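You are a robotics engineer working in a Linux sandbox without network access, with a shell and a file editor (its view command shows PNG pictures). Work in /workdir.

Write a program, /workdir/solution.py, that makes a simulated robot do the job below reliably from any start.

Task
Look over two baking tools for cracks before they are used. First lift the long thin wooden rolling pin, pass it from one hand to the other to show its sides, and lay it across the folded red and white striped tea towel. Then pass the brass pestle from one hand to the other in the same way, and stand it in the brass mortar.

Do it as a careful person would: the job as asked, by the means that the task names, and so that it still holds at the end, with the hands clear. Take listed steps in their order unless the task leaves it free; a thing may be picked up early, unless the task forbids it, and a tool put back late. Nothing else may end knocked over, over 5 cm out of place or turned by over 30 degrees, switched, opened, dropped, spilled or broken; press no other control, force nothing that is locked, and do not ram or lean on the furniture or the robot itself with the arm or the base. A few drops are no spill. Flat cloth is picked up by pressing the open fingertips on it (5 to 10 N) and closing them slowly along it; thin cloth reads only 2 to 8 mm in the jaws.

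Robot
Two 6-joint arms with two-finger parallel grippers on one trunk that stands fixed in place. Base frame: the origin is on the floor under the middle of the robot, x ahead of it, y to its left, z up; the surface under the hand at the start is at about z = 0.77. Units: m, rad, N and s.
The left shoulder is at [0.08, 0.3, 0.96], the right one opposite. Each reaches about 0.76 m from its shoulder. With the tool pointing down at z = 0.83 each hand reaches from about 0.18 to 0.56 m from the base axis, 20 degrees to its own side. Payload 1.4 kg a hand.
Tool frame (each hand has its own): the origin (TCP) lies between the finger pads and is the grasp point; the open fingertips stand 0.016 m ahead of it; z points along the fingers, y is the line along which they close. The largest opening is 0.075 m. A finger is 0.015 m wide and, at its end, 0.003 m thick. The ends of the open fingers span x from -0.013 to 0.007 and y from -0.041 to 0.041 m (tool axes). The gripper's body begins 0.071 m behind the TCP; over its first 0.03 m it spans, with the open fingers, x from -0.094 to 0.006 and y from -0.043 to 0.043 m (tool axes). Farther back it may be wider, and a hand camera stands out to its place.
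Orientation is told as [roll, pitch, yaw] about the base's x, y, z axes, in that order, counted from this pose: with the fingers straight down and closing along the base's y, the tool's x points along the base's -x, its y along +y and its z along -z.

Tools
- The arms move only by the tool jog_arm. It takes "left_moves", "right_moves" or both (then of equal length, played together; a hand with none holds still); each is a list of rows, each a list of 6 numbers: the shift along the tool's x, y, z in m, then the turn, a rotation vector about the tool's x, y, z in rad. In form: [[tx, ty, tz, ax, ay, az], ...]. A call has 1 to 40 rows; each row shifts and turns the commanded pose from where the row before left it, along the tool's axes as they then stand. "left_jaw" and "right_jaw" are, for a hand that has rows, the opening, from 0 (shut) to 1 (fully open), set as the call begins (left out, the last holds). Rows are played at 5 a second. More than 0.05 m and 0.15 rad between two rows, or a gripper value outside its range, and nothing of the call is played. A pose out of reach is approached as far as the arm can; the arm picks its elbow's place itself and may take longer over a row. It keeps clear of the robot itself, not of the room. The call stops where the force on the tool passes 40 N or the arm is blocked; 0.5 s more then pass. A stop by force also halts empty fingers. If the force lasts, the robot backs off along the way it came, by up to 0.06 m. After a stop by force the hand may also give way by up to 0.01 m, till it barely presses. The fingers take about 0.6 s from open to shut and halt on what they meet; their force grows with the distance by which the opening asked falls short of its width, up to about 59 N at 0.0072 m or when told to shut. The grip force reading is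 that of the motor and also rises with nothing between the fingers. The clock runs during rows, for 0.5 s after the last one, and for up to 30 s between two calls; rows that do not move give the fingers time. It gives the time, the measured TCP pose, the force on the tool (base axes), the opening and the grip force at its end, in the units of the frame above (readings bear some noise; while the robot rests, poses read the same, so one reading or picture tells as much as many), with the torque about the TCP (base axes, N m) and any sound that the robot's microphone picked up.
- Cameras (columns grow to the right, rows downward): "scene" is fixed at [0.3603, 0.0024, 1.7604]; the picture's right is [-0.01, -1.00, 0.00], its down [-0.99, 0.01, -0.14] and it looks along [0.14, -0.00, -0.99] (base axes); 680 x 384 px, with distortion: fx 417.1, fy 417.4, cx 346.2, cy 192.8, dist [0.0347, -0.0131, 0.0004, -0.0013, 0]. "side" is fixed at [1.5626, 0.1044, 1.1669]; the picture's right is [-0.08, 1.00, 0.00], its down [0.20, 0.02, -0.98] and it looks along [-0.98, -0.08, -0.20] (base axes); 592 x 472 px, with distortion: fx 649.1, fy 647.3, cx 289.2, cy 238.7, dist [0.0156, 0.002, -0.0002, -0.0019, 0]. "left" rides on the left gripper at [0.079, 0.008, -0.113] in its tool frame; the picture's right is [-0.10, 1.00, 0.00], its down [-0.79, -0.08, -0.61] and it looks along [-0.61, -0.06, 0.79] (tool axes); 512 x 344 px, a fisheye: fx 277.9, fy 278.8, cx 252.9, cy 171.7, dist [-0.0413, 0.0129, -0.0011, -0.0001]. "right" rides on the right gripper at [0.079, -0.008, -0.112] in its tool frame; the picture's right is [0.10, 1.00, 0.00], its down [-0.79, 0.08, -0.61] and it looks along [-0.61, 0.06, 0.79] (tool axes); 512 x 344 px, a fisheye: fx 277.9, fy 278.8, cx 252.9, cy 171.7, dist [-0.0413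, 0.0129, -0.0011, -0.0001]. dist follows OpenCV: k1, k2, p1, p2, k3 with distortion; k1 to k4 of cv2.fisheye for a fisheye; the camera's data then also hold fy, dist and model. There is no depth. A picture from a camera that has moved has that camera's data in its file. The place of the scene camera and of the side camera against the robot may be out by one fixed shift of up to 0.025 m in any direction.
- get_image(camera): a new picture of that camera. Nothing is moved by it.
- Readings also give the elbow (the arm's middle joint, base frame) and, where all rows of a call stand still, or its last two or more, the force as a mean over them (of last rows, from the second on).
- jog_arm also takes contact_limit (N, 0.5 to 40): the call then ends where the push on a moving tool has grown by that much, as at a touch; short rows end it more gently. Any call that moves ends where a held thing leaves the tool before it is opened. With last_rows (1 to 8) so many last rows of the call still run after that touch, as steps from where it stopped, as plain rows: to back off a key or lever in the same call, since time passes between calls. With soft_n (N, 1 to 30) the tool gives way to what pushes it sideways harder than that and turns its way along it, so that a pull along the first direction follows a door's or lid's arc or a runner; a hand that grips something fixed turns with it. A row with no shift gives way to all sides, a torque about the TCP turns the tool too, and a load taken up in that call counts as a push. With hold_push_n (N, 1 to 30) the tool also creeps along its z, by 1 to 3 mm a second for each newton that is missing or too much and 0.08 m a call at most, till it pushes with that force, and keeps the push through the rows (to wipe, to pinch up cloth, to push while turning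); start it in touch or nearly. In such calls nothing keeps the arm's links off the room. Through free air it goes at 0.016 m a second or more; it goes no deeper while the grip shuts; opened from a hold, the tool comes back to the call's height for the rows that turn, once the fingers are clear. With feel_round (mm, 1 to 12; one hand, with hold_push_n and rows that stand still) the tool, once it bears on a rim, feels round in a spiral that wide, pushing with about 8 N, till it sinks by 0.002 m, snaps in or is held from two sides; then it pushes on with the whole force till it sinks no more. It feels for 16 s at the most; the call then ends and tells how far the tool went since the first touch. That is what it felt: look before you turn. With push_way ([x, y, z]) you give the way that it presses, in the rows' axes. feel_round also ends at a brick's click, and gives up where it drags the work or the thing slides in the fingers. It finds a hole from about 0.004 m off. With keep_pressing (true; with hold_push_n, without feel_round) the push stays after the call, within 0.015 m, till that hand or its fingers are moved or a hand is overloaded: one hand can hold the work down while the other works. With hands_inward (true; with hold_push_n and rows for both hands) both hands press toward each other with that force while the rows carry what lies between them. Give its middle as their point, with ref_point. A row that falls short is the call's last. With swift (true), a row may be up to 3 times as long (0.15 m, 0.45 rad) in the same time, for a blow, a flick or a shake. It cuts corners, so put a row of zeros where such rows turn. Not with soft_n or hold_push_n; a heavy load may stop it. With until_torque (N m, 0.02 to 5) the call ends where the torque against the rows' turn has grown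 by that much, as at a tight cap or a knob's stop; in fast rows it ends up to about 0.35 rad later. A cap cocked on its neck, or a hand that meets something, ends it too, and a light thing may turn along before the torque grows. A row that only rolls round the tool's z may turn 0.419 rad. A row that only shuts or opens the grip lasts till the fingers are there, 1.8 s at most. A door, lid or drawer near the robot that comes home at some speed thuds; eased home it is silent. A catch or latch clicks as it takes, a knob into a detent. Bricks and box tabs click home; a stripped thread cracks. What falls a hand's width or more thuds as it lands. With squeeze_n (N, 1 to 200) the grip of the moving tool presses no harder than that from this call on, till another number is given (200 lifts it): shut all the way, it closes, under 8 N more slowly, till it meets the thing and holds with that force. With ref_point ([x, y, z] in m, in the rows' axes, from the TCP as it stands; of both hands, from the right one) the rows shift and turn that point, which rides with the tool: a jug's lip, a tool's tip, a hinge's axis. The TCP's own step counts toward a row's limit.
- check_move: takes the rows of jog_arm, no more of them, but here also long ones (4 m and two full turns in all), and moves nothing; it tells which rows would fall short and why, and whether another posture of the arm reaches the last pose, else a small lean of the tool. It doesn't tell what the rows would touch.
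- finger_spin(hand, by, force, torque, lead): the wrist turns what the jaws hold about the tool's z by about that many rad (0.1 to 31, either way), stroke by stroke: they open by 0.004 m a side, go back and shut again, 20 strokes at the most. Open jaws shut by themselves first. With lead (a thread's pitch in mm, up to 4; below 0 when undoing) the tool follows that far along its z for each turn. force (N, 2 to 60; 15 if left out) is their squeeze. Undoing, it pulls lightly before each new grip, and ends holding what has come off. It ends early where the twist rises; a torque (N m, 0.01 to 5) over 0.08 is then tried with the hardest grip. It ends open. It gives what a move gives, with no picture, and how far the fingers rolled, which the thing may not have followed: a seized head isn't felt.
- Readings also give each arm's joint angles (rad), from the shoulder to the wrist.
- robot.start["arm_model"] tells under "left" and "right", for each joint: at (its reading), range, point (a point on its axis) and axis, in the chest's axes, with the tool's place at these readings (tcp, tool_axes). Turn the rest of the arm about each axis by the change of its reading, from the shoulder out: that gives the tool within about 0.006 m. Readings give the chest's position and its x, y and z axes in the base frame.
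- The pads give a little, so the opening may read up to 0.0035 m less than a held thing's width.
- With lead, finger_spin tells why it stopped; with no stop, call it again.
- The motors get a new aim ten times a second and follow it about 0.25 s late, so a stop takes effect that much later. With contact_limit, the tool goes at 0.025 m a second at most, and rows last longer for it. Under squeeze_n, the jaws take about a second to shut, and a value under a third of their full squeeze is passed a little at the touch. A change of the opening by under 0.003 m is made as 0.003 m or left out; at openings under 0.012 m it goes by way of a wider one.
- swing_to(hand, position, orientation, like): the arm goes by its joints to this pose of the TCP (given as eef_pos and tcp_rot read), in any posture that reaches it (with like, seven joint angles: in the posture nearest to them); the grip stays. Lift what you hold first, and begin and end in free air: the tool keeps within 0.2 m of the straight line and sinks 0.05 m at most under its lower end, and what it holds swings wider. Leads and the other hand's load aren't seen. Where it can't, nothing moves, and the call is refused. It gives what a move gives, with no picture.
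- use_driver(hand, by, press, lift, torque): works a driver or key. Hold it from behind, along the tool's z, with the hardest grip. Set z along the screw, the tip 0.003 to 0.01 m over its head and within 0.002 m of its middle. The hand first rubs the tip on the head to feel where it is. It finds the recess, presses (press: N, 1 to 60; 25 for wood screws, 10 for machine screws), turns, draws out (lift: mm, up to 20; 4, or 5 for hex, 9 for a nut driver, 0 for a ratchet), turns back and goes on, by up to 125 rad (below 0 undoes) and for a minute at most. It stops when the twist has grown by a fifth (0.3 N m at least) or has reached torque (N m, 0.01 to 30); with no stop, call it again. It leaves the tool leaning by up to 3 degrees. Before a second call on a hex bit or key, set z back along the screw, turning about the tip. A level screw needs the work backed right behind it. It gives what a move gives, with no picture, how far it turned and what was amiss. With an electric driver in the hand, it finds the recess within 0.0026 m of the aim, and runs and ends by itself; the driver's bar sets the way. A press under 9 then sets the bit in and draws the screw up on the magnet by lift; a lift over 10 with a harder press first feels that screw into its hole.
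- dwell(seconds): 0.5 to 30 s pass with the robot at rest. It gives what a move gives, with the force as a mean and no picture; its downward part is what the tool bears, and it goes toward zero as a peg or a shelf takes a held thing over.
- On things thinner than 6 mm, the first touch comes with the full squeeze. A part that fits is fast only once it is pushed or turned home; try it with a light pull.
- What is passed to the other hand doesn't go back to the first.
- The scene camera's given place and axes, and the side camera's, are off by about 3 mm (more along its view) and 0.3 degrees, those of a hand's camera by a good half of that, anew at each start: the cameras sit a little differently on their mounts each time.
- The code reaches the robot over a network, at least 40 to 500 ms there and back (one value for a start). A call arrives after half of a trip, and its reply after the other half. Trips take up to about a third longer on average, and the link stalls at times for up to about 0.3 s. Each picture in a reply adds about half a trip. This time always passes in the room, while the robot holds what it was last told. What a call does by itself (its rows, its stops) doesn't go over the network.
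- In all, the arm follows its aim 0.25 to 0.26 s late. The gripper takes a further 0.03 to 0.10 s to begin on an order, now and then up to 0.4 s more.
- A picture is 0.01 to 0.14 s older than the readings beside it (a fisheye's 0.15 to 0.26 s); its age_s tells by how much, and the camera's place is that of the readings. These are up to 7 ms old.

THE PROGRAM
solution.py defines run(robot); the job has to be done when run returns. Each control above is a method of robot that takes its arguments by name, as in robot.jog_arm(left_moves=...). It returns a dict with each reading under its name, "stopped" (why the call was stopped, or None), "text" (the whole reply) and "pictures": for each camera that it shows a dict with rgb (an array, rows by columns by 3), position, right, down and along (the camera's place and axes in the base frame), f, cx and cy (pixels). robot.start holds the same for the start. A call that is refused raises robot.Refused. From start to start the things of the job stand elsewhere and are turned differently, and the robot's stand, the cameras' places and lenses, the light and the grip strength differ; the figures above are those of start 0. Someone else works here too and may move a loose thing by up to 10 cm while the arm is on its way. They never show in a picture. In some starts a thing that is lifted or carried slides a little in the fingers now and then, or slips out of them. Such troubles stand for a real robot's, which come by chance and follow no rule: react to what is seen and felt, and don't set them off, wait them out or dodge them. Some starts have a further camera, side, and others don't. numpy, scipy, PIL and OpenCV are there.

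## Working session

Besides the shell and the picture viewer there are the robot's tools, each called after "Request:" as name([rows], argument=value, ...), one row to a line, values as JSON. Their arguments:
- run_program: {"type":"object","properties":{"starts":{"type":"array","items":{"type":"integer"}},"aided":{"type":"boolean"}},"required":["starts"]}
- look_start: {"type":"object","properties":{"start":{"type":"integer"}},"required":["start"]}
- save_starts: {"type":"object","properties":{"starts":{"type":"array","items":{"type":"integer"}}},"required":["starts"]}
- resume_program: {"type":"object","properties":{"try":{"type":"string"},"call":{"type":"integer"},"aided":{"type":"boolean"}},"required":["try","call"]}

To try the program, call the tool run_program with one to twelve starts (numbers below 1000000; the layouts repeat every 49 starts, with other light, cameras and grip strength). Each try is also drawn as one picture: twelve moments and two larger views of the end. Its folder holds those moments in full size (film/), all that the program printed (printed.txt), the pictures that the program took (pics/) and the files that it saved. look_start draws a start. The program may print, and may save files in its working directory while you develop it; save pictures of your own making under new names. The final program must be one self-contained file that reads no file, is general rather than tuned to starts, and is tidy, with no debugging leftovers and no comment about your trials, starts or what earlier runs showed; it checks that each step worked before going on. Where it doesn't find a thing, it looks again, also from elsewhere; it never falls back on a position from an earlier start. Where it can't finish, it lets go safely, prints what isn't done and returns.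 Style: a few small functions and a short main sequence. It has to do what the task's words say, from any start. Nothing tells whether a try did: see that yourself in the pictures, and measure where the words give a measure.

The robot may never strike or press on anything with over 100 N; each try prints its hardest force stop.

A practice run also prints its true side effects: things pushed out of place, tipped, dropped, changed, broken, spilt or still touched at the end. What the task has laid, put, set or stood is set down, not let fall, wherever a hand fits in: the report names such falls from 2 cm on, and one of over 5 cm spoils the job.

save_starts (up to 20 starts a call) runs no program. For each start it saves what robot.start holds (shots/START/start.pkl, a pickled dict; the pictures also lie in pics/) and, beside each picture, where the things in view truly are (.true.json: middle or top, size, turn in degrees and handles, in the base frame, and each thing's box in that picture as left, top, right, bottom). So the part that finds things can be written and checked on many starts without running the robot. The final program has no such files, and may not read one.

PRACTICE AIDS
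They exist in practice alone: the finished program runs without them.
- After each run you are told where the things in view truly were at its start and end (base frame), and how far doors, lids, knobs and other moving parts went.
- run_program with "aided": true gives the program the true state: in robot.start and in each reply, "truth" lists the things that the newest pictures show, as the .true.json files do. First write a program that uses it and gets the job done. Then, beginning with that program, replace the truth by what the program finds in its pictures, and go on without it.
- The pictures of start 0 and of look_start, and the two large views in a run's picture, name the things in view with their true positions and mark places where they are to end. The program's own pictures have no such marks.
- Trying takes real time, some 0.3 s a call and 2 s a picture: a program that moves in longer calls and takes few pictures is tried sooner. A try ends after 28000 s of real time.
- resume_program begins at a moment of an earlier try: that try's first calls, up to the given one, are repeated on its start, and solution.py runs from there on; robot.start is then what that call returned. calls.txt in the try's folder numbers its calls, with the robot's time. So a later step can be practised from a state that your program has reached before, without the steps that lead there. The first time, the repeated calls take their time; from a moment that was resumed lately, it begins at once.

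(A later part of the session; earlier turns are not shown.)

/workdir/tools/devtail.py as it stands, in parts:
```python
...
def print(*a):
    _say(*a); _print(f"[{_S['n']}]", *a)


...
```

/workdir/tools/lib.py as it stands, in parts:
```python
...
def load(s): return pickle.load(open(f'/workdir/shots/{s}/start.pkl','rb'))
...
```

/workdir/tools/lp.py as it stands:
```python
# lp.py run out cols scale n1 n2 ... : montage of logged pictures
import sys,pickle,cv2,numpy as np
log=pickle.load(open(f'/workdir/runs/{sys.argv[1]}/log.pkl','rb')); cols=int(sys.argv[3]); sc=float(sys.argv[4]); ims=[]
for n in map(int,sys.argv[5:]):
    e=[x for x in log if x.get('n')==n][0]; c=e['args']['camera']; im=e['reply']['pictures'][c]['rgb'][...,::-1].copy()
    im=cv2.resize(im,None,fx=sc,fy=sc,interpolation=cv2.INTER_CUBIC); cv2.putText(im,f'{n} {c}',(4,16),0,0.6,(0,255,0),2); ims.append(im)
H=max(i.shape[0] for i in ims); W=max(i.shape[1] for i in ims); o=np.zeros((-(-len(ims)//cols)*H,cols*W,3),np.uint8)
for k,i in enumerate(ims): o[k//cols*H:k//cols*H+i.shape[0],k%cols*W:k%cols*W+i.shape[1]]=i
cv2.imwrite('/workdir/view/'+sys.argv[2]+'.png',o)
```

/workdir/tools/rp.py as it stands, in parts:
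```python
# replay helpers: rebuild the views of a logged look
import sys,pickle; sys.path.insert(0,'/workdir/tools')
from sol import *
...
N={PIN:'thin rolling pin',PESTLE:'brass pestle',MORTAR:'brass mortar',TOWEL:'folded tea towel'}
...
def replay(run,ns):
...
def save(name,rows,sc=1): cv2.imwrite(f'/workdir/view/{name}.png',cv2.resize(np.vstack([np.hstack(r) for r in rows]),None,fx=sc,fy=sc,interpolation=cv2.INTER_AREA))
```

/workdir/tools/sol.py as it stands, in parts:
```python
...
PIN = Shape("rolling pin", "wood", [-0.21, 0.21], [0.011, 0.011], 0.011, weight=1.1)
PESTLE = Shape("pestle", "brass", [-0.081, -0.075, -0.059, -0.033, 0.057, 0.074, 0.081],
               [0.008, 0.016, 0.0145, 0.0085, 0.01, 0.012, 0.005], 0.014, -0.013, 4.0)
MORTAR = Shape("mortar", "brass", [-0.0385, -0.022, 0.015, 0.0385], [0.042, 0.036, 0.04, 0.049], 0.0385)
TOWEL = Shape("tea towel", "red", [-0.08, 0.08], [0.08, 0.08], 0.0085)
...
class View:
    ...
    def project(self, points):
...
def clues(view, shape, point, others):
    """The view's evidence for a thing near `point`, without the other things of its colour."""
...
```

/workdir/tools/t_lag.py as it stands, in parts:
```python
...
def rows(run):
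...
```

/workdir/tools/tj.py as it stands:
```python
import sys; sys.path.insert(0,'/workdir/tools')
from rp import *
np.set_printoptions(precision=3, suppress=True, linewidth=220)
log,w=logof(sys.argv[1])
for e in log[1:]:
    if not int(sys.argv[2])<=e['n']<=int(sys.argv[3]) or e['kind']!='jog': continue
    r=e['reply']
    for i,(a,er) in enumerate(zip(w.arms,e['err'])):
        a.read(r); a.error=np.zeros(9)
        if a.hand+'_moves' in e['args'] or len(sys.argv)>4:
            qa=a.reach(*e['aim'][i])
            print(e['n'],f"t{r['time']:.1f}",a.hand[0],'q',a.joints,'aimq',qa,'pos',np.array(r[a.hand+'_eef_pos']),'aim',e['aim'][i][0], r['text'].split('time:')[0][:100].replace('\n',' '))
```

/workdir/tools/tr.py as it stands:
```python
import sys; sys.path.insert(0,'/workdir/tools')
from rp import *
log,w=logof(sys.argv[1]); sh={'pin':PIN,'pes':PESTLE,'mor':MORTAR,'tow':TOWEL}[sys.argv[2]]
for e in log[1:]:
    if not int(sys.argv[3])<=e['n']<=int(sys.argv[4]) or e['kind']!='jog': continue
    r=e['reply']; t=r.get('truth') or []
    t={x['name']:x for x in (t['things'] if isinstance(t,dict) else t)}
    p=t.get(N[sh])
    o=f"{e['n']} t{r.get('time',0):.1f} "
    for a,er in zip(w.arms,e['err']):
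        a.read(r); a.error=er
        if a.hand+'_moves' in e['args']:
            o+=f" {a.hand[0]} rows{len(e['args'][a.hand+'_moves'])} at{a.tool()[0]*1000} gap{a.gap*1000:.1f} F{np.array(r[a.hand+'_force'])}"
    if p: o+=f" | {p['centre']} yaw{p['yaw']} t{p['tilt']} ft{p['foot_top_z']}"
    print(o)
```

```bash
cd /workdir && python tools/lp.py 013_start37 out 2 1.25 52 53; grep -v "plan_route\|register" runs/013_start305/dev.txt | cut -c1-220 | awk -F'[][]' '$2+0<=135'
```

```text
[  1   3.4] slide left miss[ 1.9  0.2 -0.1][0.  0.2 0. ] F[-0.2  0.6 -2.8]
[  3   9.3] slide right miss[ 0.4  0.1 -1.1][0.  0.2 0.1] F[ 0.7 -0.1 -1.7]
[  7  12.4] fit pes m0.69
[  7  12.4] find mor[728 -83 808] err[0.  0.  0.2] tilt0 | tea[ 465 -283  778]h75 s0.0 err[3.7 5.6 0.5] tilt0 | rol[467  53 781]h40 s-0.0 err[3.  1.3 0. ] tilt0 | pes[655  20 783]h-53 s-0.0 err[ 2.8 -1.1 -1. ] tilt91
[  7  12.4] plan_take left 4.2
[  7  12.4] plan_goal right 14.2 st116 ln14.5 w1 off[0. 0. 0.]
[  7  12.4] plan_take right 4.0
[  7  12.4] plan_goal left 16.3 st116 ln30.4 w-1 off[-0.  0.  0.]
[  7  12.4] plan_take left 4.2
[ 10  25.4] find rol[467  53 779]h40 s-0.1 err[ 2.8  1.  -1.7] tilt0
[ 10  25.4] check_place 1.7 rol[467  53 779]h40 s-0.1 err[ 2.8  1.  -1.7] tilt0
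[ 10  25.4] plan_take left 3.5
[ 11  28.9] slide left miss[1.1 0.7 0.8][-0.2 -0.2  0.1] F[-6.   3.3 -0.3]
[ 12  31.6] slide left miss[-0.6  2.2 -0.4][0.1 0.  0.3] F[-0.4 -0.6  2.6]
[ 13  33.5] clasp left gap21.0 st-2 ln18.2 w1 off[2.3 0.  7.1] rol[467  54 779]h40 s-0.1 err[ 3.3  0.6 -1.7] tilt0
[ 14  37.6] slide left miss[ 0.2  0.4 -0.7][-0.   0.1 -0.2] F[-2.3  1.5 -2.4]
[ 17  37.6] fit rol m0.70
[ 17  37.6] check_grip left gap21.0 st-14 ln65.6 w1 off[7.1 6.4 3.4] rol[457  51 879]h40 s-47.6 err[-0.7  5.5 -9.8] tilt0
[ 17  37.6] plan_goal right 14.2 st116 ln14.5 w1 off[0. 0. 0.]
[ 17  37.6] Trouble: the hands cannot meet at the rolling pin
[ 19  46.9] slide left miss[ 2.1 -1.9 -0.1][-0.5 -0.5 -0.2] F[-4.5  3.4 -4.6]
[ 22  46.9] fit rol m0.71
[ 22  46.9] check_grip left gap21.0 st-6 ln64.7 w1 off[7.  6.7 3.4] rol[435  37 951]h40 s-46.6 err[-4.   3.1 -4.6] tilt1
[ 22  46.9] Trouble: the place is out of the left hand's reach
[ 26  51.4] find mor[729 -83 807] err[ 0.4 -0.3 -0.6] tilt0 | tea[ 465 -283  778]h75 s0.0 err[3.7 5.6 0.5] tilt0 | pes[655  20 783]h-53 s-0.2 err[ 2.8 -1.1 -1.1] tilt91
[ 26  51.4] plan_goal right 14.2 st110 ln15.0 w1 off[0. 0. 0.]
[ 26  51.4] Trouble: the hands cannot meet at the rolling pin
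[ 30  57.2] fit rol m0.88
[ 30  57.2] check_grip left gap21.0 st-2 ln31.7 w1 off[10.5  1.6 17. ] rol[438  32 942]h41 s-13.5 err[ -1.3  -1.  -14.8] tilt1
[ 32  71.3] slide left miss[ 0.2  1.8 -1.9][0.1 0.3 0.2] F[ 0.9  0.6 -1.4]
[ 33  74.2] slide left miss[-1.4  2.6  0.5][0.3 0.3 0. ] F[-1.1  1.5  0. ]
[ 34  76.3] touch_down miss[-0.6  2.2 -1.3] F[-2.4  1.3  2.4] left gap21.1 st-2 ln31.7 w1 off[10.5  1.6 17. ] rol[487  21 788]h-65 s2.2 err[  5.6   3.1 -16.7] tilt15
[ 36  81.2] slide left miss[ 0.2  0.6 -2.9][ 0.2 -0.   0.2] F[ 0.  -0.9 -2. ]
[ 41  86.8] find mor[728 -83 807] err[ 0.1 -0.3 -0.5] tilt0 | tea[ 465 -283  778]h75 s0.0 err[3.7 5.6 0.5] tilt0 | rol[486  19 783]h-67 s1.3 err[1.5 5.5 1.9] tilt9 | pes[655  20 782]h-53 s-0.2 err[ 2.8 -1.1 -1.6] tilt91
[ 41  86.8] plan_take left 3.5
[ 41  86.8] plan_goal right 14.2 st116 ln14.1 w1 off[ 0.  0. -0.]
[ 41  86.8] plan_take right 4.3
[ 41  86.8] plan_goal left 16.1 st114 ln29.3 w-1 off[-0.  0.  0.]
[ 41  86.8] plan_take left 3.5
[ 44  95.1] find rol[485  20 780]h-67 s0.9 err[ 0.6  5.7 -0.5] tilt9
[ 44  95.1] check_place 2.6 rol[485  20 780]h-67 s0.9 err[ 0.6  5.7 -0.5] tilt9
[ 44  95.1] plan_take left 3.2
[ 45  99.0] slide left miss[ 0.3 -1.9  1.3][-0.2 -0.2  0.2] F[-6.7  3.1 -0.4]
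[ 46 101.5] slide left miss[-1.   1.9 -0.8][-0.1  0.2  0.1] F[-2.6  2.   1.1]
[ 47 103.4] clasp left gap21.1 st-6 ln16.6 w1 off[1.7 0.  5.9] rol[485  19 780]h-67 s0.9 err[ 0.3  4.6 -0.5] tilt9
[ 48 107.4] slide left miss[ 0.4 -0.5 -1.5][0.2 0.3 0.3] F[-1.3  0.5 -2.7]
[ 51 107.4] fit rol m0.91
[ 51 107.4] check_grip left gap21.1 st-8 ln16.7 w1 off[ 2.3 -0.6  7.8] rol[483  24 886]h-67 s0.5 err[ 0.7  4.3 -3. ] tilt9
[ 51 107.4] plan_goal right 14.2 st116 ln14.1 w1 off[ 0.  0. -0.]
[ 56 118.8] fit rol m0.88
[ 56 118.8] check_grip left gap21.1 st-7 ln17.5 w1 off[1.6 0.8 5.2] rol[ 457 -152  906]h-45 s16.9 err[-0.7  3.  -1.6] tilt33
[ 57 123.3] slide right miss[-1.1  0.1  0.4][-0.2  0.   0.3] F[-4.6 -0.1  0.4]
[ 58 125.6] slide right miss[0.2 1.2 1.7][-0.1  0.1  0.4] F[-3.2  0.4  0.7]
[ 59 127.5] clasp right gap21.2 st117 ln14.1 w1 off[ 0.1 -0.   0.2] rol[ 457 -151  907]h-45 s17.0 err[-0.4  4.  -0.7] tilt33
[ 61 132.1] slide left miss[ 2.2 -1.6  4.7][-0.2 -0.4  0.2] F[-2.5  1.1 -2.3]
[ 62 136.8] plan_goal right 14.5 st117 ln14.1 w1 off[ 0.1 -0.   0.2]
[ 67 149.0] fit rol m0.83
[ 67 149.0] check_grip right gap21.2 st117 ln14.6 w1 off[0.5 0.3 1.8] rol[ 442 -276  882]h-13 s-0.4 err[-2.2  2.8 -1.2] tilt83
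[ 67 149.0] find tea[ 465 -283  778]h75 s0.0 err[3.7 5.6 0.5] tilt0
[ 67 149.0] check_place 0.0 tea[ 465 -283  778]h75 s0.0 err[3.7 5.6 0.5] tilt0
[ 67 149.0] plan_goal right 13.5 st117 ln14.6 w1 off[0.5 0.3 1.8]
[ 68 154.9] slide right miss[-0.5  2.7 -4.2][0.2 0.4 0.3] F[-3.6 -0.5 -2.3]
[ 71 161.2] slide right miss[-0.5 -1.1 -1.7][ 0.1  0.3 -0.2] F[-4.3  0.3 -1. ]
[ 72 163.9] touch_down miss[ 0.8 -0.7 -4.1] F[6.2 0.7 2. ] right gap21.2 st117 ln14.6 w1 off[0.5 0.3 1.8] rol[ 465 -284  793]h-16 s0.4 err[-2.6  1.5 -3.9] tilt83
[ 75 163.9] fit rol m0.85
[ 75 163.9] check_grip right gap21.2 st115 ln15.7 w1 off[0.5 0.8 1.7] rol[ 466 -283  795]h-16 s-0.8 err[-0.9  1.6 -1.6] tilt83
[ 75 163.9] find tea[ 465 -283  778]h75 s0.0 err[3.7 5.6 0.5] tilt0
[ 75 163.9] check_place 0.0 tea[ 465 -283  778]h75 s0.0 err[3.7 5.6 0.5] tilt0
[ 77 172.1] slide right miss[-1.3  0.1 -3.6][-0.   0.4 -0.1] F[ 1.1 -1.  -1.3]
[ 82 180.3] find mor[728 -83 807] err[ 0.  -0.3 -0.5] tilt0 | tea[ 465 -283  778]h75 s0.0 err[3.7 5.6 0.5] tilt0 | rol[ 467 -284  796]h-16 s-0.3 err[-0.8  2.4 -0.9] tilt81 | pes[655  20 782]h-53 s-0.2 err[ 2.8 -1.1 -1.6]
[ 82 180.3] plan_take left 4.6
[ 82 180.3] plan_goal right 1.6 st35 ln-5.2 w1 off[0. 0. 0.]
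[ 82 180.3] plan_take right inf
[ 82 180.3] plan_goal left 2.3 st35 ln1.2 w1 off[-0.  0.  0.]
[ 82 180.3] plan_take left 4.6
[ 85 188.3] fit pes m0.74
[ 85 188.3] fit pes m0.71
[ 85 188.3] fit pes m0.63
[ 85 188.3] fit pes m0.72
[ 85 188.3] fit pes m0.58
[ 85 188.3] find pes[707 -49 783]h127 s0.0 err[ 54.8 -69.6  -0.7] tilt91
[ 85 188.3] check_place 86.0 pes[707 -49 783]h127 s0.0 err[ 54.8 -69.6  -0.7] tilt91
[ 85 188.3] plan_take left 58.9
[ 88 195.4] fit pes m0.70
[ 88 195.4] fit pes m0.76
[ 88 195.4] fit pes m0.80
[ 88 195.4] fit pes m0.84
[ 88 195.4] find pes[697 -20 856]h124 s33.9 err[ 44.9 -41.1  72.4] tilt91
[ 88 195.4] check_place 79.0 pes[697 -20 856]h124 s33.9 err[ 44.9 -41.1  72.4] tilt91
[ 88 195.4] plan_take left 1025.0
[ 88 195.4] Trouble: the place is out of the left hand's reach
[ 89 201.2] slide left miss[-0.1 -0.9 -7. ][0.4 0.4 0.1] F[ 0.2 -0.2 -2.5]
[ 94 207.8] fit pes m0.66
[ 94 207.8] fit pes m0.68
[ 94 207.8] find mor[728 -83 807] err[-0.  -0.2 -0.5] tilt0 | tea[ 465 -283  778]h75 s0.0 err[3.7 5.6 0.5] tilt0 | rol[ 467 -284  796]h-16 s-0.1 err[-0.5  2.4 -0.7] tilt81 | pes[655  20 783]h-53 s-0.0 err[ 2.4 -0.5 -0.8]
[ 94 207.8] plan_take left 4.4
[ 94 207.8] plan_goal right 1.6 st35 ln-5.1 w1 off[0. 0. 0.]
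[ 94 207.8] plan_take right inf
[ 94 207.8] plan_goal left 2.2 st35 ln1.0 w1 off[0. 0. 0.]
[ 94 207.8] plan_take left 4.4
[ 97 217.1] fit pes m0.70
[ 97 217.1] fit pes m0.67
[ 97 217.1] fit pes m0.59
[ 97 217.1] fit pes m0.68
[ 97 217.1] fit pes m0.54
[ 97 217.1] find pes[712 -55 783]h127 s0.0 err[ 59.3 -75.9  -0.6] tilt91
[ 97 217.1] check_place 94.5 pes[712 -55 783]h127 s0.0 err[ 59.3 -75.9  -0.6] tilt91
[ 97 217.1] plan_take left 1052.5
[ 97 217.1] Trouble: the place is out of the left hand's reach
[102 227.4] fit pes m0.82
[102 227.4] find mor[728 -83 808] err[ 0.1 -0.2 -0.4] tilt0 | tea[ 465 -283  778]h75 s0.0 err[3.7 5.6 0.5] tilt0 | rol[ 467 -284  796]h-16 s-0.1 err[ 0.1  2.2 -0.7] tilt81 | pes[710 -53 783]h127 s0.0 err[ 58.1 -73.7  -1.
[102 227.4] plan_take left 79.9
[102 227.4] plan_goal right 1.6 st35 ln-5.2 w1 off[-0.  0. -0.]
[102 227.4] plan_take right inf
[102 227.4] plan_goal left 2.5 st36 ln1.6 w1 off[-0.  0.  0.]
[102 227.4] plan_take left 79.9
[105 236.9] find pes[709 -51 783]h128 s0.1 err[ 56.5 -71.8  -1.1] tilt91
[105 236.9] check_place 2.5 pes[709 -51 783]h128 s0.1 err[ 56.5 -71.8  -1.1] tilt91
[105 236.9] plan_take left 72.8
[106 239.9] slide left miss[2.5 0.7 3.6][-0.2 -0.6 -0. ] F[-5.3  4.5  1. ]
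[110 248.5] slide left miss[ 1.4  0.4 -0. ][-0.3 -0.6 -0.1] F[ 2.4 -0.1  1.1]
[111 250.4] clasp left gap20.1 st29 ln55.9 w-1 off[7.7 0.  5.2] pes[708 -52 783]h128 s0.1 err[ 51.6 -65.5  -1.4] tilt91
[112 255.2] slide left miss[ 6.4 -2.2 10.4][-1.1 -1.9  0.1] F[ 7.5 -4.5 -3.4]
[115 255.2] fit pes m0.88
[115 255.2] check_grip left gap19.2 st-57 ln26.1 w-1 off[ 5.9 -0.7 12.1] pes[604 -54 815]h117 s-29.9 err[ 3.5 -0.9 -0.8] tilt65
[115 255.2] plan_goal right 1.6 st35 ln-5.2 w1 off[-0.  0. -0.]
[116 265.2] !!  None
[116 265.2] Trouble: the pestle slipped out of the left hand
[122 273.9] fit pes m0.82
[122 273.9] fit pes m0.02
[122 273.9] find mor[729 -84 808] err[ 0.7 -1.  -0.4] tilt0 | tea[ 458 -310  778]h65 s0.0 err[3.2 4.1 0.5] tilt0 | rol[ 464 -296  796]h-16 s-0.0 err[-0.   2.  -0.5] tilt63 | pes[ 473 -148  783]h-52 s-0.2 err[ 1.2  2.3 -2
[122 273.9] plan_take left 3.9
[122 273.9] plan_goal right 1.6 st35 ln-5.2 w1 off[-0.  0. -0.]
[122 273.9] plan_take right 4.1
[122 273.9] plan_goal left 2.3 st35 ln1.0 w1 off[ 0.  0. -0.]
[122 273.9] plan_take left 3.9
[125 284.6] find pes[ 473 -148  783]h-52 s-0.3 err[ 2.2  1.7 -1.5] tilt91
[125 284.6] check_place 1.3 pes[ 473 -148  783]h-52 s-0.3 err[ 2.2  1.7 -1.5] tilt91
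[125 284.6] plan_take left 2.9
[126 288.3] slide left miss[ 0.1 -0.2  2.5][-0.2 -0.1  0. ] F[-5.6  5.9 -0.6]
[130 296.0] slide left miss[ 2.1 -2.2 -0.3][-0.7 -0.7 -0.1] F[ 1.6 -0.6  1.2]
[131 297.9] clasp left gap17.9 st-17 ln30.1 w1 off[2.  0.  3.4] pes[ 472 -150  783]h-52 s-0.3 err[ 2.3  1.2 -0.5] tilt91
[132 302.0] slide left miss[ 0.9 -0.7 -0.7][-0.1  0.1  0. ] F[ 0.1 -0.7 -5.2]
[135 302.0] fit pes m0.92
[135 302.0] check_grip left gap17.9 st-18 ln30.7 w1 off[ 2.1 -0.3  3.5] pes[ 458 -136  889]h-53 s-1.0 err[ 2.2  0.2 -1.1] tilt91
[135 302.0] plan_goal right 1.6 st35 ln-5.2 w1 off[0. 0. 0.]
```

View /workdir/view/out.png

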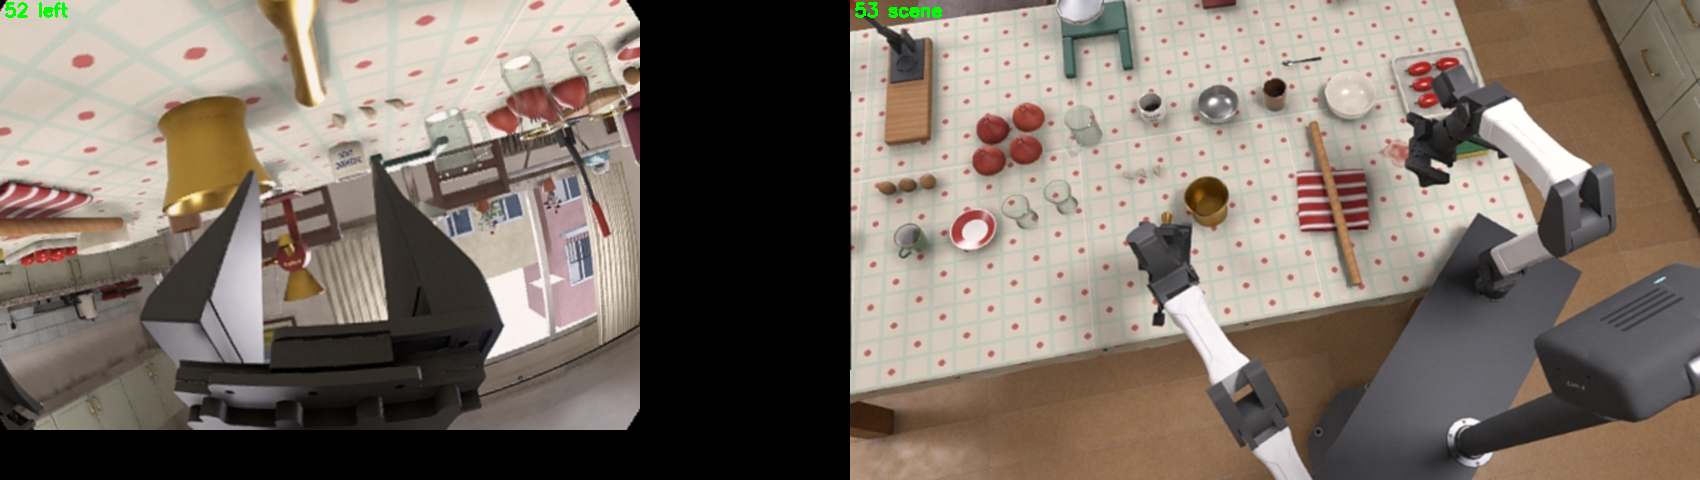

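```bash
cd /workdir && cat > tools/ev.py <<'E'
# ev.py run shape n1,n2,n3 ... : pictures with their evidence
import sys; sys.path.insert(0,'/workdir/tools')
from rp import *
sh={'pin':PIN,'pes':PESTLE,'mor':MORTAR,'tow':TOWEL}[sys.argv[2]]; rows=[]
for g in sys.argv[3:]:
    w,views,truth=replay(sys.argv[1],list(map(int,g.split(','))))
    for v in views:
        t=np.array(truth[N[sh]]['centre']); ev=clues(v,sh,t,w.table.poses)
        a=v.rgb[...,::-1].copy(); b=cv2.cvtColor(((ev+1)*127).astype(np.uint8),cv2.COLOR_GRAY2BGR)
        if not v.fisheye:
            c=v.project(t); x=int(np.clip(c[0]-128,0,a.shape[1]-256)); y=int(np.clip(c[1]-86,0,a.shape[0]-172))
            a,b=[cv2.resize(i[y:y+172,x:x+256],(512,344),interpolation=cv2.INTER_CUBIC) for i in (a,b)]
        cv2.putText(a,g,(4,16),0,0.6,(0,255,0),2)
        rows.append(np.vstack([a,b]))
n=3; rows+= [0*rows[0]]*(-len(rows)%n)
save('out',[rows[i:i+n] for i in range(0,len(rows),n)],0.9)
E
python tools/ev.py 013_start305 pin 15,16,17; cp view/out.png view/o1.png; python tools/ev.py 013_start305 pes 84,85 100,101,102 
```

```text
(no output)
```

View /workdir/view/o1.png

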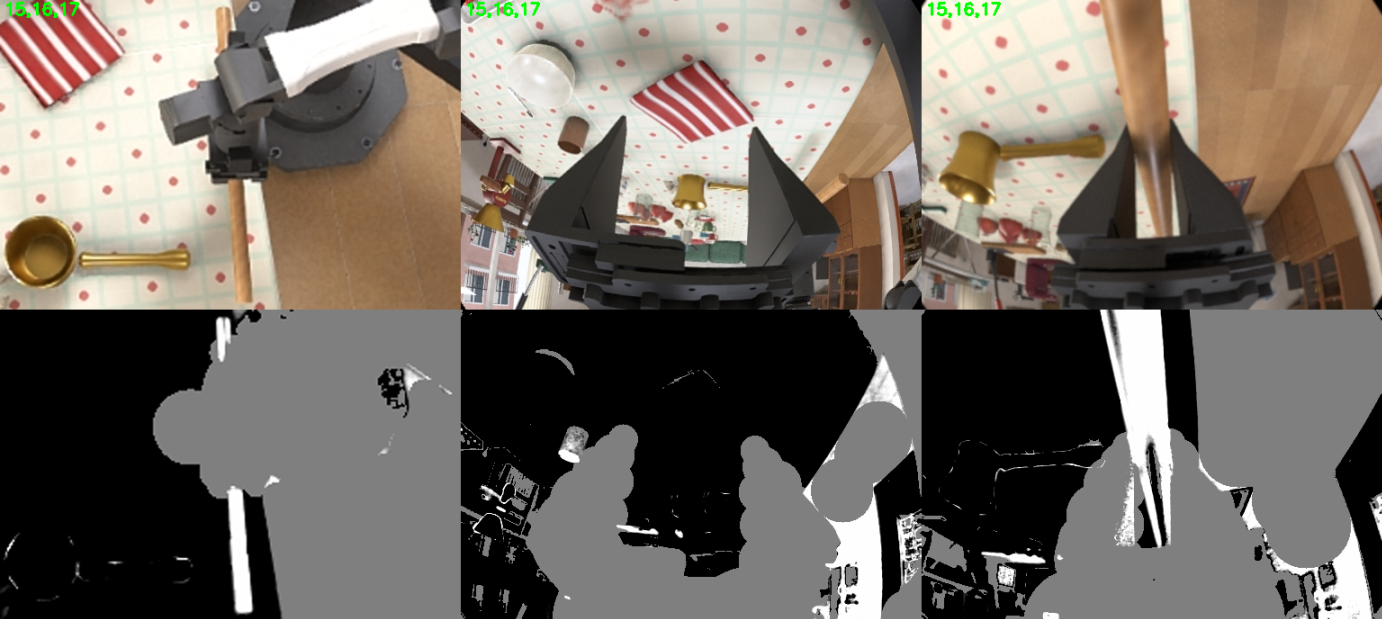

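View /workdir/view/out.png

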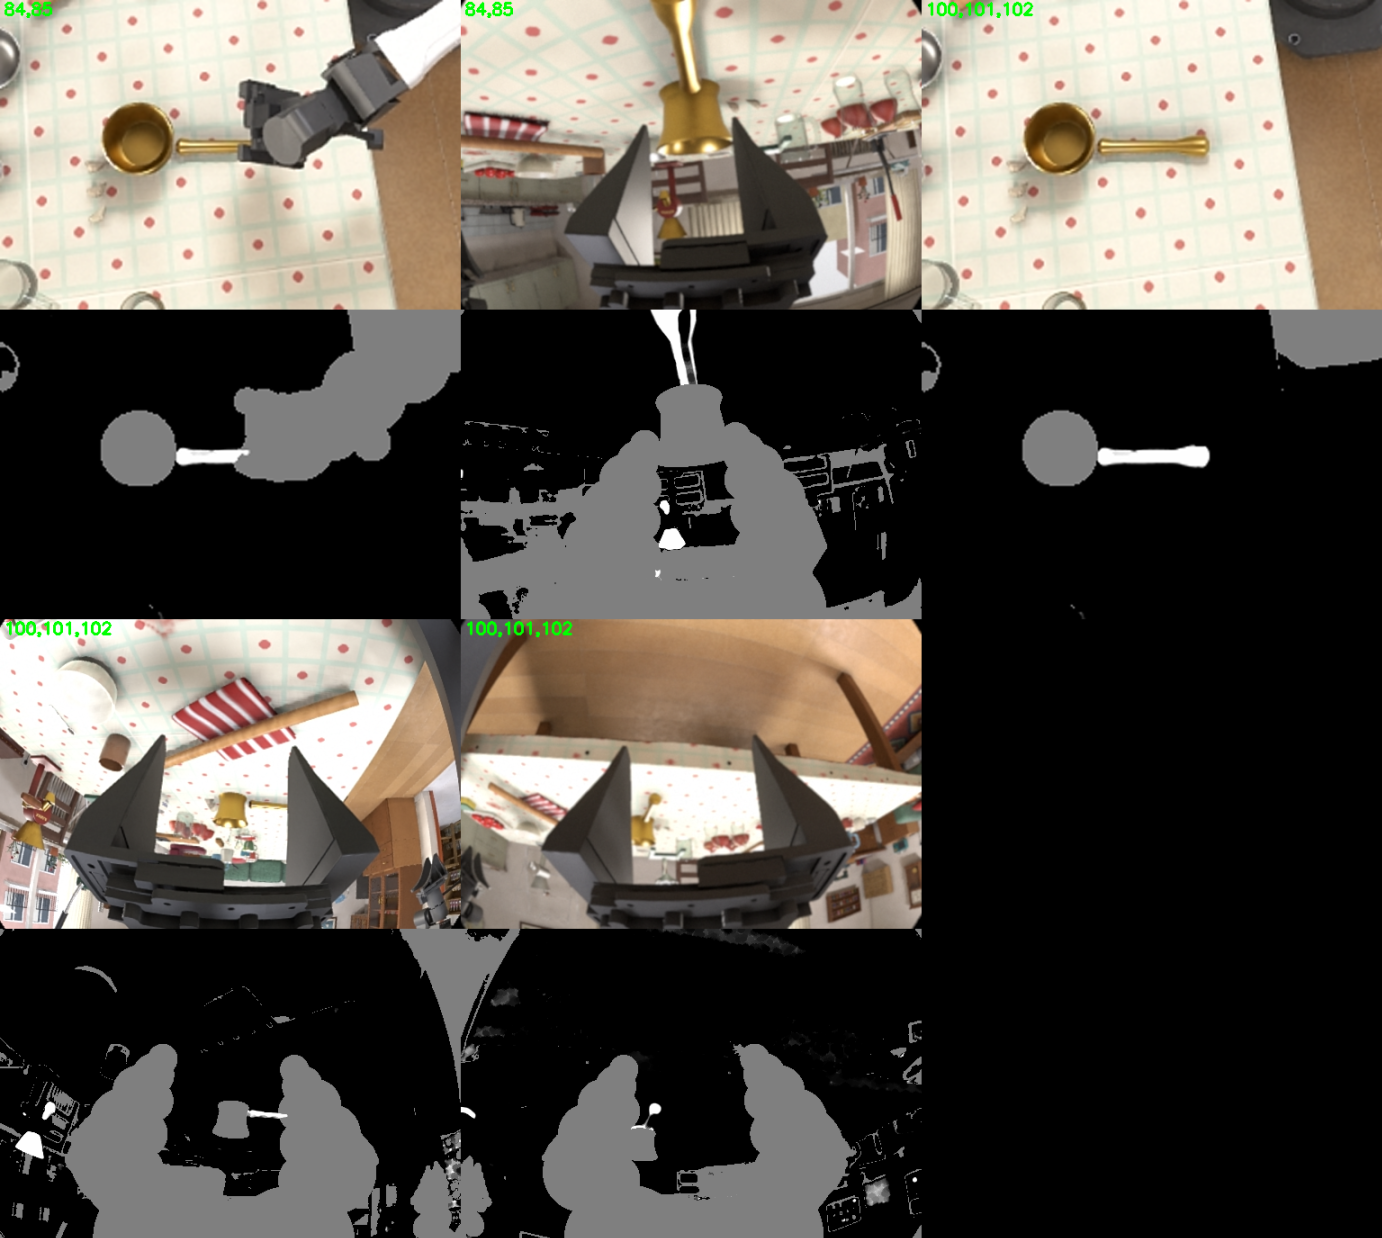

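```bash
cd /workdir && cat tools/t_loc.py; cat tools/t_rep.py; cat tools/t_see.py; cat tools/lib.py; du -sh runs; df -h . | tail -1; free -g; python - <<'E'
import pickle
log=pickle.load(open('/workdir/runs/013_start305/log.pkl','rb'))
for e in log:
    if e.get('n') in (17,115): 
        t=e['reply']['truth']; print([x for x in (t['things'] if isinstance(t,dict) else t) if 'pin' in x['name'] or 'pestle' in x['name']])
E
```

```text
# replay looks without a holder: locate everything from scratch, with match values
import sys,time; sys.path.insert(0,'/workdir/tools')
from rp import *
for run in sys.argv[1].split(','):
    ref=None; L=looks(run); L=[ns for ns in L if len(ns)==3]
    for ns in L[:int(sys.argv[2])]:
        w,views,t=replay(run,ns); av=[v for v in views if v.anchored]; t0=time.time()
        if ref is None:
            w.find(views,[MORTAR]); ref=(w.table.poses[MORTAR][0]-t[N[MORTAR]]['centre'])*[1,1,0]
        if w.holder(): continue
        P={}; o=f"{run} {ns[-1]} a{len(av)}"; P[TOWEL]=find_towel(av,None)
        if P[TOWEL] is None: P={}; o+=' NO TOWEL'
        for sh in (MORTAR,PIN,PESTLE):
            p,m=find_resting(sh,av,P)
            if m>0.62 and sh is not PESTLE: P[sh]=p
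            o+=f" {sh.name[:3]} m{m:.2f} "+('' if p is None else f"{length(p[0]-ref-t[N[sh]]['centre'])*1000:.0f}")
        p,m=find_standing(av,P); o+=f" stand m{m:.2f} {length(p[0]-ref-t[N[PESTLE]]['centre'])*1000:.0f}"
        print(o,f'{time.time()-t0:.1f}s',flush=True)
# replay all looks of runs: find everything / grip
import sys,time; sys.path.insert(0,'/workdir/tools')
from rp import *
for run in sys.argv[1].split(','):
    ref=None; tow=None
    for ns in looks(run)[:int(sys.argv[2])]:
        w,views,t=replay(run,ns); av=[v for v in views if v.anchored]; P=w.table.poses; t0=time.time()
        if ref is None:
            w.find(views,[MORTAR]); ref=(P[MORTAR][0]-t[N[MORTAR]]['centre'])*[1,1,0]
        o=f"{run} {ns} anch{len(av)}"
        for b in (None,tow):
            p=find_towel(av,b); o+=' tow'+('NONE' if p is None else str((p[0]-ref-t[N[TOWEL]]['centre'])[:2]*1000))
        tow=p if p is not None else tow
        for a in w.arms:
            if a.load:
                g=find_held(*a.load,a.tool(),views,P)
                o+=f" held {a.load[0].name[:3]} "+('NONE' if g is None else f"moved{length(g[0]-a.load[1][0])*1000:.0f} err{(carried(g,a.tool())[0]-ref-t[N[a.load[0]]]['centre'])*1000}")
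        print(o,f'{time.time()-t0:.1f}s',flush=True)
import sys,time; sys.path.insert(0,'tools')
from lib import load,truth,tool
from sol import *
np.set_printoptions(precision=1,suppress=True,linewidth=200)
N={PIN:'thin rolling pin',PESTLE:'brass pestle',MORTAR:'brass mortar',TOWEL:'folded tea towel'}
class R: pass
for s in range(int(sys.argv[1]),int(sys.argv[2])):
    r=R(); r.start=st=load(s); t=truth(s); t0=time.time(); w=Work(r)
    r.get_image=lambda camera: st
    views=[w.view('scene')]; t1=time.time()
    miss=w.find(views,[TOWEL,MORTAR,PIN,PESTLE]); P=w.table.poses
    ref=(P[MORTAR][0]-t[N[MORTAR]]['centre'])[:2]*1000 if MORTAR in P else np.zeros(2)
    o=f'{s:2d} M{ref} '
    for sh,off in((PIN,0),(PESTLE,-97.4),(TOWEL,0)):
        if sh not in P: o+=' NONE '+sh.name; continue
        p=P[sh]; e=np.degrees(np.arctan2(p[1][1],p[1][0]))-t[N[sh]]['yaw']-off; m={PIN:180,PESTLE:360,TOWEL:90}[sh]; e=(e+m/2)%m-m/2
        o+=f" {sh.name[:3]}{(p[0]-t[N[sh]]['centre'])[:2]*1000-ref} {e:.1f}"
    t2=time.time()
    for a in w.arms:
        v=w.view(a.hand)
        if a.fixes:
            (p,Rr),(p0,R0)=a.fixes[0][1:3],a.as_read(a.joints)
            o+=f" {a.hand[0]}{(p-p0)*1000-[*ref,0]}{np.degrees(twist(Rr@R0.T))}"
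        else: o+=' -'
    print(o,f'{t1-t0:.1f} {t2-t1:.1f} {time.time()-t2:.1f}s',flush=True)
import numpy as np, cv2, pickle, json
from scipy.spatial.transform import Rotation as Rot
DOWN=np.diag([-1.,1,-1])
def load(s): return pickle.load(open(f'/workdir/shots/{s}/start.pkl','rb'))
def truth(s,cams=('side','left','right','scene')):
    d={}
    for c in cams:
        for x in json.load(open(f'/workdir/shots/{s}/pics/000_{c}.true.json'))['things']: d[x['name']]=x
    return d
def tool(r,h):
    return np.array(r[h+'_eef_pos']), Rot.from_euler('xyz',r[h+'_tcp_rot']).as_matrix()@DOWN
def camR(p): return np.array([p['right'],p['down'],p['along']]).T
def project(p,P):
    c=(np.asarray(P)-p['position'])@camR(p)
    x,y,z=c[...,0],c[...,1],c[...,2]; d=p['dist']
    if p['model']=='fisheye':
        r=np.hypot(x,y)+1e-12; t=np.arctan2(r,z); t2=t*t
        s=t*(1+t2*(d[0]+t2*(d[1]+t2*(d[2]+t2*d[3]))))/r
        u,v=x*s,y*s
    else:
        x,y=x/z,y/z; r2=x*x+y*y; k=1+r2*(d[0]+r2*(d[1]+r2*d[4]))
        u=x*k+2*d[2]*x*y+d[3]*(r2+2*x*x); v=y*k+d[2]*(r2+2*y*y)+2*d[3]*x*y
    return np.stack([u*p['f']+p['cx'],v*p['fy']+p['cy']],-1)
class Arm:
    def __init__(s,start,h):
        m=start['arm_model'][h]; k=[0,1,3,4,5,6]
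        s.at=np.array(m['at'])[k]; s.lo,s.hi=np.array(m['range'])[k].T
        s.pt=np.array(m['point'])[k]+start['chest position']; s.ax=np.array(m['axis'])[k]; s.ax/=np.linalg.norm(s.ax,axis=1)[:,None]
        s.tcp=np.array(m['tcp'])+start['chest position']; s.R0=Rot.from_matrix(np.array(m['tool_axes']).T).as_matrix()
    def fk(s,q):
        R=np.eye(3); t=np.zeros(3); pts=[];axs=[]
        for i in range(6):
            pts.append(R@s.pt[i]+t); axs.append(R@s.ax[i])
            Ri=cv2.Rodrigues(s.ax[i]*(q[i]-s.at[i]))[0]
            t=t+R@(s.pt[i]-Ri@s.pt[i]); R=R@Ri
        return R@s.tcp+t,R@s.R0,np.array(pts),np.array(axs)
def rays(p,uv):
    uv=np.asarray(uv,float).reshape(-1,1,2); K=np.array([[p['f'],0,p['cx']],[0,p['fy'],p['cy']],[0,0,1]])
    if p['model']=='fisheye':
        x=(uv[:,0]-[p['cx'],p['cy']])/[p['f'],p['fy']]; td=np.linalg.norm(x,axis=1)+1e-12; t=td.copy(); d=p['dist']
        for _ in range(8):
            t2=t*t; t=td/(1+t2*(d[0]+t2*(d[1]+t2*(d[2]+t2*d[3]))))
        c=np.c_[x*(np.sin(t)/td)[:,None],np.cos(t)]
    else:
        x=cv2.undistortPoints(uv,K,np.array(p['dist']))[:,0]; c=np.c_[x,np.ones(len(x))]; c/=np.linalg.norm(c,axis=1)[:,None]
    return c@camR(p).T
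def onplane(p,uv,z=0.77):
    r=rays(p,uv); return p['position']+r*((z-p['position'][2])/r[:,2])[:,None]
def dots(p,z=0.77):
    im=cv2.GaussianBlur(p['rgb'].astype(np.float32),(0,0),0.7)+8
    red=np.log(im[...,0]/im[...,1])-0.6*np.maximum(np.log(im[...,1]/im[...,2]),0)
    k=cv2.getStructuringElement(cv2.MORPH_ELLIPSE,(31,31) if p['model']=='fisheye' else (13,13))
    top=cv2.morphologyEx(red,cv2.MORPH_TOPHAT,k)
    n,lab,st,cen=cv2.connectedComponentsWithStats((top>0.25).astype(np.uint8))
    out=[]
    for i in range(1,n):
        x,y,w,h,a=st[i]
        if a<6 or a>900 or x==0 or y==0 or x+w==im.shape[1] or y+h==im.shape[0]: continue
        yy,xx=np.nonzero(lab[y:y+h,x:x+w]==i); uv=np.c_[xx+x,yy+y]
        r=rays(p,uv)
        if r[:,2].max()>-0.12: continue
        P=onplane(p,uv,z)[:,:2]; ev=np.sqrt(np.maximum(np.linalg.eigvalsh(np.cov(P.T)),0))*4
        if ev[0]<0.007 or ev[1]>0.026 or ev[1]>2.2*ev[0]: continue
        wt=top[uv[:,1],uv[:,0]]-0.2
        out.append((uv*wt[:,None]).sum(0)/wt.sum())
    return np.array(out).reshape(-1,2)
def lattice(P):
    from scipy.spatial import cKDTree
    d,i=cKDTree(P).query(P,5); v=(P[i[:,1:]]-P[:,None]).reshape(-1,2); L=np.linalg.norm(v,axis=1); a=np.median(d[:,1:3])
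    v=v[abs(L-a)<0.1*a]; th=np.angle(np.exp(4j*np.arctan2(v[:,1],v[:,0])).mean())/4
    z=P[:,0]+1j*P[:,1]; w=a*np.exp(1j*th); c=np.median(P,0); best=None
    for o in z[np.argsort(abs(z-(c[0]+1j*c[1])))[:8]]:
        ww=w
        for rad in (0.2,0.35,0.6,2):
            g=(z-o)/ww; k=np.round(g); m=(abs(g-k)<0.1)&(abs(z-o)<rad)
            if m.sum()<3: break
            ww,o=np.linalg.lstsq(np.c_[k[m],np.ones(m.sum())],z[m],rcond=None)[0]
        if best is None or m.sum()>best[0]: best=(m.sum(),ww,o,abs(z[m]-(k[m]*ww+o)).std(),m)
    return best
from scipy.optimize import least_squares
def moved(p,x,c):
    "camera turned by x[3:] about c and shifted by x[:3]"
    R=Rot.from_rotvec(x[3:6]).as_matrix(); q=dict(p)
    q['position']=c+R@(p['position']-c)+x[:3]
    for k in('right','down','along'): q[k]=R@p[k]
    return q
def fit_hand(p,tcp,w,o,z=0.77,shift=(0,0),verbose=False):
    uv=dots(p,z); P=onplane(p,uv,z); near=np.linalg.norm(P-p['position'],axis=1)<0.6; uv=uv[near]
    if len(uv)<6: return None
    r0=rays(p,uv); best=[]
    def hit(x):
        R=Rot.from_rotvec(x[3:6]).as_matrix(); c=tcp+R@(p['position']-tcp)+x[:3]; r=r0@R.T
        P=c+r*((z-c[2])/np.minimum(r[:,2],-0.02))[:,None]; return c,r,P
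    def nodes(P):
        k=np.round((P[:,0]+1j*P[:,1]-o)/w)*w+o; return np.c_[k.real,k.imag,np.full(len(k),z)]
    rng=np.random.default_rng(0)
    for t in range(40):
        x=np.r_[shift,0,0,0,0]+rng.normal(size=6)*[.008,.008,.005,.04,.04,.04]*(t>0)
        for rad in (0.25,0.3,0.4,0.6,0.6):
            c,r,P=hit(x); N=nodes(P); d=np.linalg.norm(N-c,axis=1); m=d<max(rad,np.sort(d)[4]+1e-6)
            def res(x):
                c,r,_=hit(x); e=N[m]-c; e/=np.linalg.norm(e,axis=1)[:,None]
                return np.r_[((e-r[m])*280).ravel(),(x[:3]-np.r_[shift,0])/0.02,x[3:]/0.1]
            x=least_squares(res,x,loss='soft_l1',f_scale=1.5,max_nfev=8).x
        c,r,P=hit(x); e=nodes(P)-c; e/=np.linalg.norm(e,axis=1)[:,None]; e=np.linalg.norm(e-r,axis=1)*280
        best.append(((e<2).sum()-np.linalg.norm(x[:2]-shift)*20,x,np.median(e),len(uv)))
        if (e<2).mean()>0.75 and np.linalg.norm(x[:2]-shift)<0.035: break
    return max(best,key=lambda b:b[0])
1.9G	runs
/dev/vda        252G  3.8G   78G   5% /
               total        used        free      shared  buff/cache   available
Mem:               3           0           2           0           1           3
Swap:              0           0           0
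[{'name': 'thin rolling pin', 'centre': [0.47, 0.053, 0.889], 'size': [0.42, 0.022, 0.022], 'yaw': 41.0, 'tilt': 0, 'foot_top_z': [0.877, 0.9]}, {'name': 'brass pestle', 'centre': [0.665, 0.028, 0.784], 'size': [0.032, 0.032, 0.162], 'yaw': 45.0, 'tilt': 91, 'foot_top_z': [0.764, 0.804]}]
[{'name': 'thin rolling pin', 'centre': [0.48, -0.279, 0.797], 'size': [0.42, 0.022, 0.022], 'yaw': -15.0, 'tilt': 81, 'foot_top_z': [0.785, 0.81]}, {'name': 'brass pestle', 'centre': [0.613, -0.046, 0.816], 'size': [0.032, 0.032, 0.162], 'yaw': -70.0, 'tilt': 65, 'foot_top_z': [0.766, 0.865]}]
```

```bash
cd /workdir && grep -v "plan_route\|register" runs/013_start6/dev.txt | cut -c1-250 | tail -26; python tools/tr.py 013_start6 pes 72 112 | cut -c1-220; python tools/tj.py 013_start6 72 92 | cut -c1-200
```

```text
[ 62 132.2] plan_goal right 7.9 st36 ln4.3 w1 off[0. 0. 0.]
[ 67 143.6] fit pes m0.95
[ 67 143.6] check_grip left gap17.7 st-25 ln47.0 w1 off[6.5 4.  6. ] pes[ 529 -110  899]h-53 s-2.5 err[ 4.6 -3.8 -1.6] tilt92
[ 68 147.7] slide right miss[ 1.4 -0.9 -0.7][ 0.1 -0.1 -0.1] F[-8.8 -0.9 -0.6]
[ 69 149.9] slide right miss[ 1.4 -0.4 -0.3][0.4 0.1 0.2] F[-5.  -0.9  0.1]
[ 70 151.8] clasp right gap19.1 st38 ln4.3 w1 off[-0.1  0.  -1. ] pes[ 531 -108  901]h-53 s-2.6 err[ 7.2 -2.7  0.3] tilt92
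[ 72 156.5] slide left miss[ 0.4 -0.8 -1.4][-0.1 -0.  -0.1] F[-1.7 -0.7 -1.8]
[ 73 160.9] plan_goal right 8.1 st38 ln4.3 w1 off[-0.1  0.  -1. ]
[ 78 172.3] fit pes m0.91
[ 78 172.3] check_grip right gap18.9 st47 ln3.3 w1 off[ -0.7  -1.3 -12.1] pes[765 -41 970]h-161 s86.7 err[ 7.2 -5.4 -3.3] tilt6
[ 78 172.3] find mor[789 -36 806] err[ 2.6 -2.8 -2.3] tilt0
[ 78 172.3] check_place 3.5 mor[789 -36 806] err[ 2.6 -2.8 -2.3] tilt0
[ 78 172.3] plan_goal right 20.6 st47 ln3.3 w1 off[ -0.7  -1.3 -12.1]
[ 80 178.3] slide right miss[-0.1 -0.2  1.3][ 0.1 -0.2 -0.1] F[-5.9 -1.9 -1. ]
[ 83 184.2] slide right miss[-0.2 -0.2  1.5][ 0.1 -0.6 -0.1] F[-4.6 -0.6 -0.4]
[ 84 188.0] touch_down miss[  0.9   0.1 -10.3] F[ 3.9  1.2 -1.2] right gap19.0 st47 ln3.3 w1 off[ -0.7  -1.3 -12.1] pes[772 -42 858]h-162 s85.8 err[10.3 -3.4 -7.5] tilt8
[ 87 188.0] fit pes m0.94
[ 87 188.0] check_grip right gap19.0 st50 ln2.1 w1 off[ -0.4  -2.5 -12.2] pes[773 -43 854]h-158 s84.7 err[ 11.7  -3.9 -11. ] tilt8
[ 87 188.0] find mor[789 -37 805] err[ 2.7 -3.9 -2.9] tilt0
[ 87 188.0] check_place 1.2 mor[789 -37 805] err[ 2.7 -3.9 -2.9] tilt0
[ 89 195.5] slide right miss[ -3.7  -2.4 -23.5][-0.8  1.9 -0.1] F[-3.5 -2.1 -1.8]
[ 94 204.1] fit pes m0.76
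[ 94 204.1] fit pes m0.00
[ 94 204.1] fit pes m0.00
[ 94 204.1] fit pes m0.78
[ 94 204.1] find mor[788 -34 806] err[ 2.1 -1.5 -2.3] tilt0 | tea[ 483 -248  778]h65 s0.0 err[5.2 8.3 0.5] tilt0 | rol[ 485 -248  797]h-30 s0.0 err[ 7.2 -3.9 -0.2] tilt99 | pes[772 -33 864]h-151 s71.3 err[10.7  5.9 -0.6] tilt8
72 t156.5  l rows10 at[528.  -50.2 979.4] gap49.7 F[-1.7 -0.7 -1.8] | [0.513, -0.118, 0.895] yaw-147.0 t91 ft[0.873, 0.918]
73 t160.9  l rows19 at[308.3 403.7 971.5] gap74.7 F[2.9 0.8 1.6] | [0.512, -0.118, 0.895] yaw-147.0 t91 ft[0.872, 0.917]
74 t168.4  r rows28 at[ 773.2  -36.8 1021.2] gap18.9 F[ 6.7  1.6 -1.8] | [0.747, -0.044, 0.976] yaw-47.0 t6 ft[0.893, 1.059]
75 t172.3  l rows16 at[ 629.8  128.8 1004.5] gap74.7 F[-2.2  2.1 -2.2] | [0.747, -0.044, 0.973] yaw-46.0 t6 ft[0.89, 1.056]
79 t176.7  r rows8 at[ 772.9  -39.2 1016.5] gap18.9 F[-6.1 -2.8 -1.1] | [0.747, -0.043, 0.973] yaw-46.0 t8 ft[0.89, 1.056]
80 t178.3  r rows5 at[ 773.8  -39.9 1006.7] gap18.9 F[-5.9 -1.9 -1. ] | [0.748, -0.044, 0.964] yaw-46.0 t8 ft[0.88, 1.047]
81 t181.0  r rows10 at[780.8 -37.  944.3] gap18.9 F[-3.4 -0.5  0.6] | [0.751, -0.043, 0.902] yaw-46.0 t10 ft[0.818, 0.985]
82 t182.6  r rows5 at[780.2 -38.5 929.2] gap18.9 F[ 5.7  1.9 -3.5] | [0.749, -0.045, 0.886] yaw-46.0 t9 ft[0.803, 0.97]
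83 t184.2  r rows5 at[778.3 -38.5 922. ] gap18.9 F[-4.6 -0.6 -0.4] | [0.75, -0.046, 0.881] yaw-47.0 t8 ft[0.797, 0.964]
84 t188.0  r rows16 at[779.4 -38.1 905.2] gap19.0 F[ 3.9  1.2 -1.2] | [0.751, -0.047, 0.865] yaw-47.0 t8 ft[0.782, 0.948]
88 t191.5  r rows5 at[779.7 -39.6 905.3] gap50.1 F[ 3.3  0.8 -0.8] | [0.751, -0.047, 0.865] yaw-47.0 t8 ft[0.782, 0.948]
89 t195.5  r rows16 at[721.6 -61.9 950.6] gap50.1 F[-3.5 -2.1 -1.8] | [0.751, -0.047, 0.865] yaw-47.0 t8 ft[0.782, 0.948]
90 t199.3  l rows16 at[304.1 403.3 973. ] gap74.7 F[3.6 0.8 0.8] | [0.751, -0.047, 0.865] yaw-47.0 t8 ft[0.782, 0.948]
91 t204.1  r rows21 at[ 308.9 -408.   976.8] gap75.0 F[ 2.5 -0.4  1.6] | [0.751, -0.047, 0.865] yaw-47.0 t8 ft[0.782, 0.948]Traceback (most recent call last):
  File "/workdir/tools/tj.py", line 11, in <module>
    qa=a.reach(*e['aim'][i])
TypeError: Arm.reach() takes 3 positional arguments but 7 were given
```

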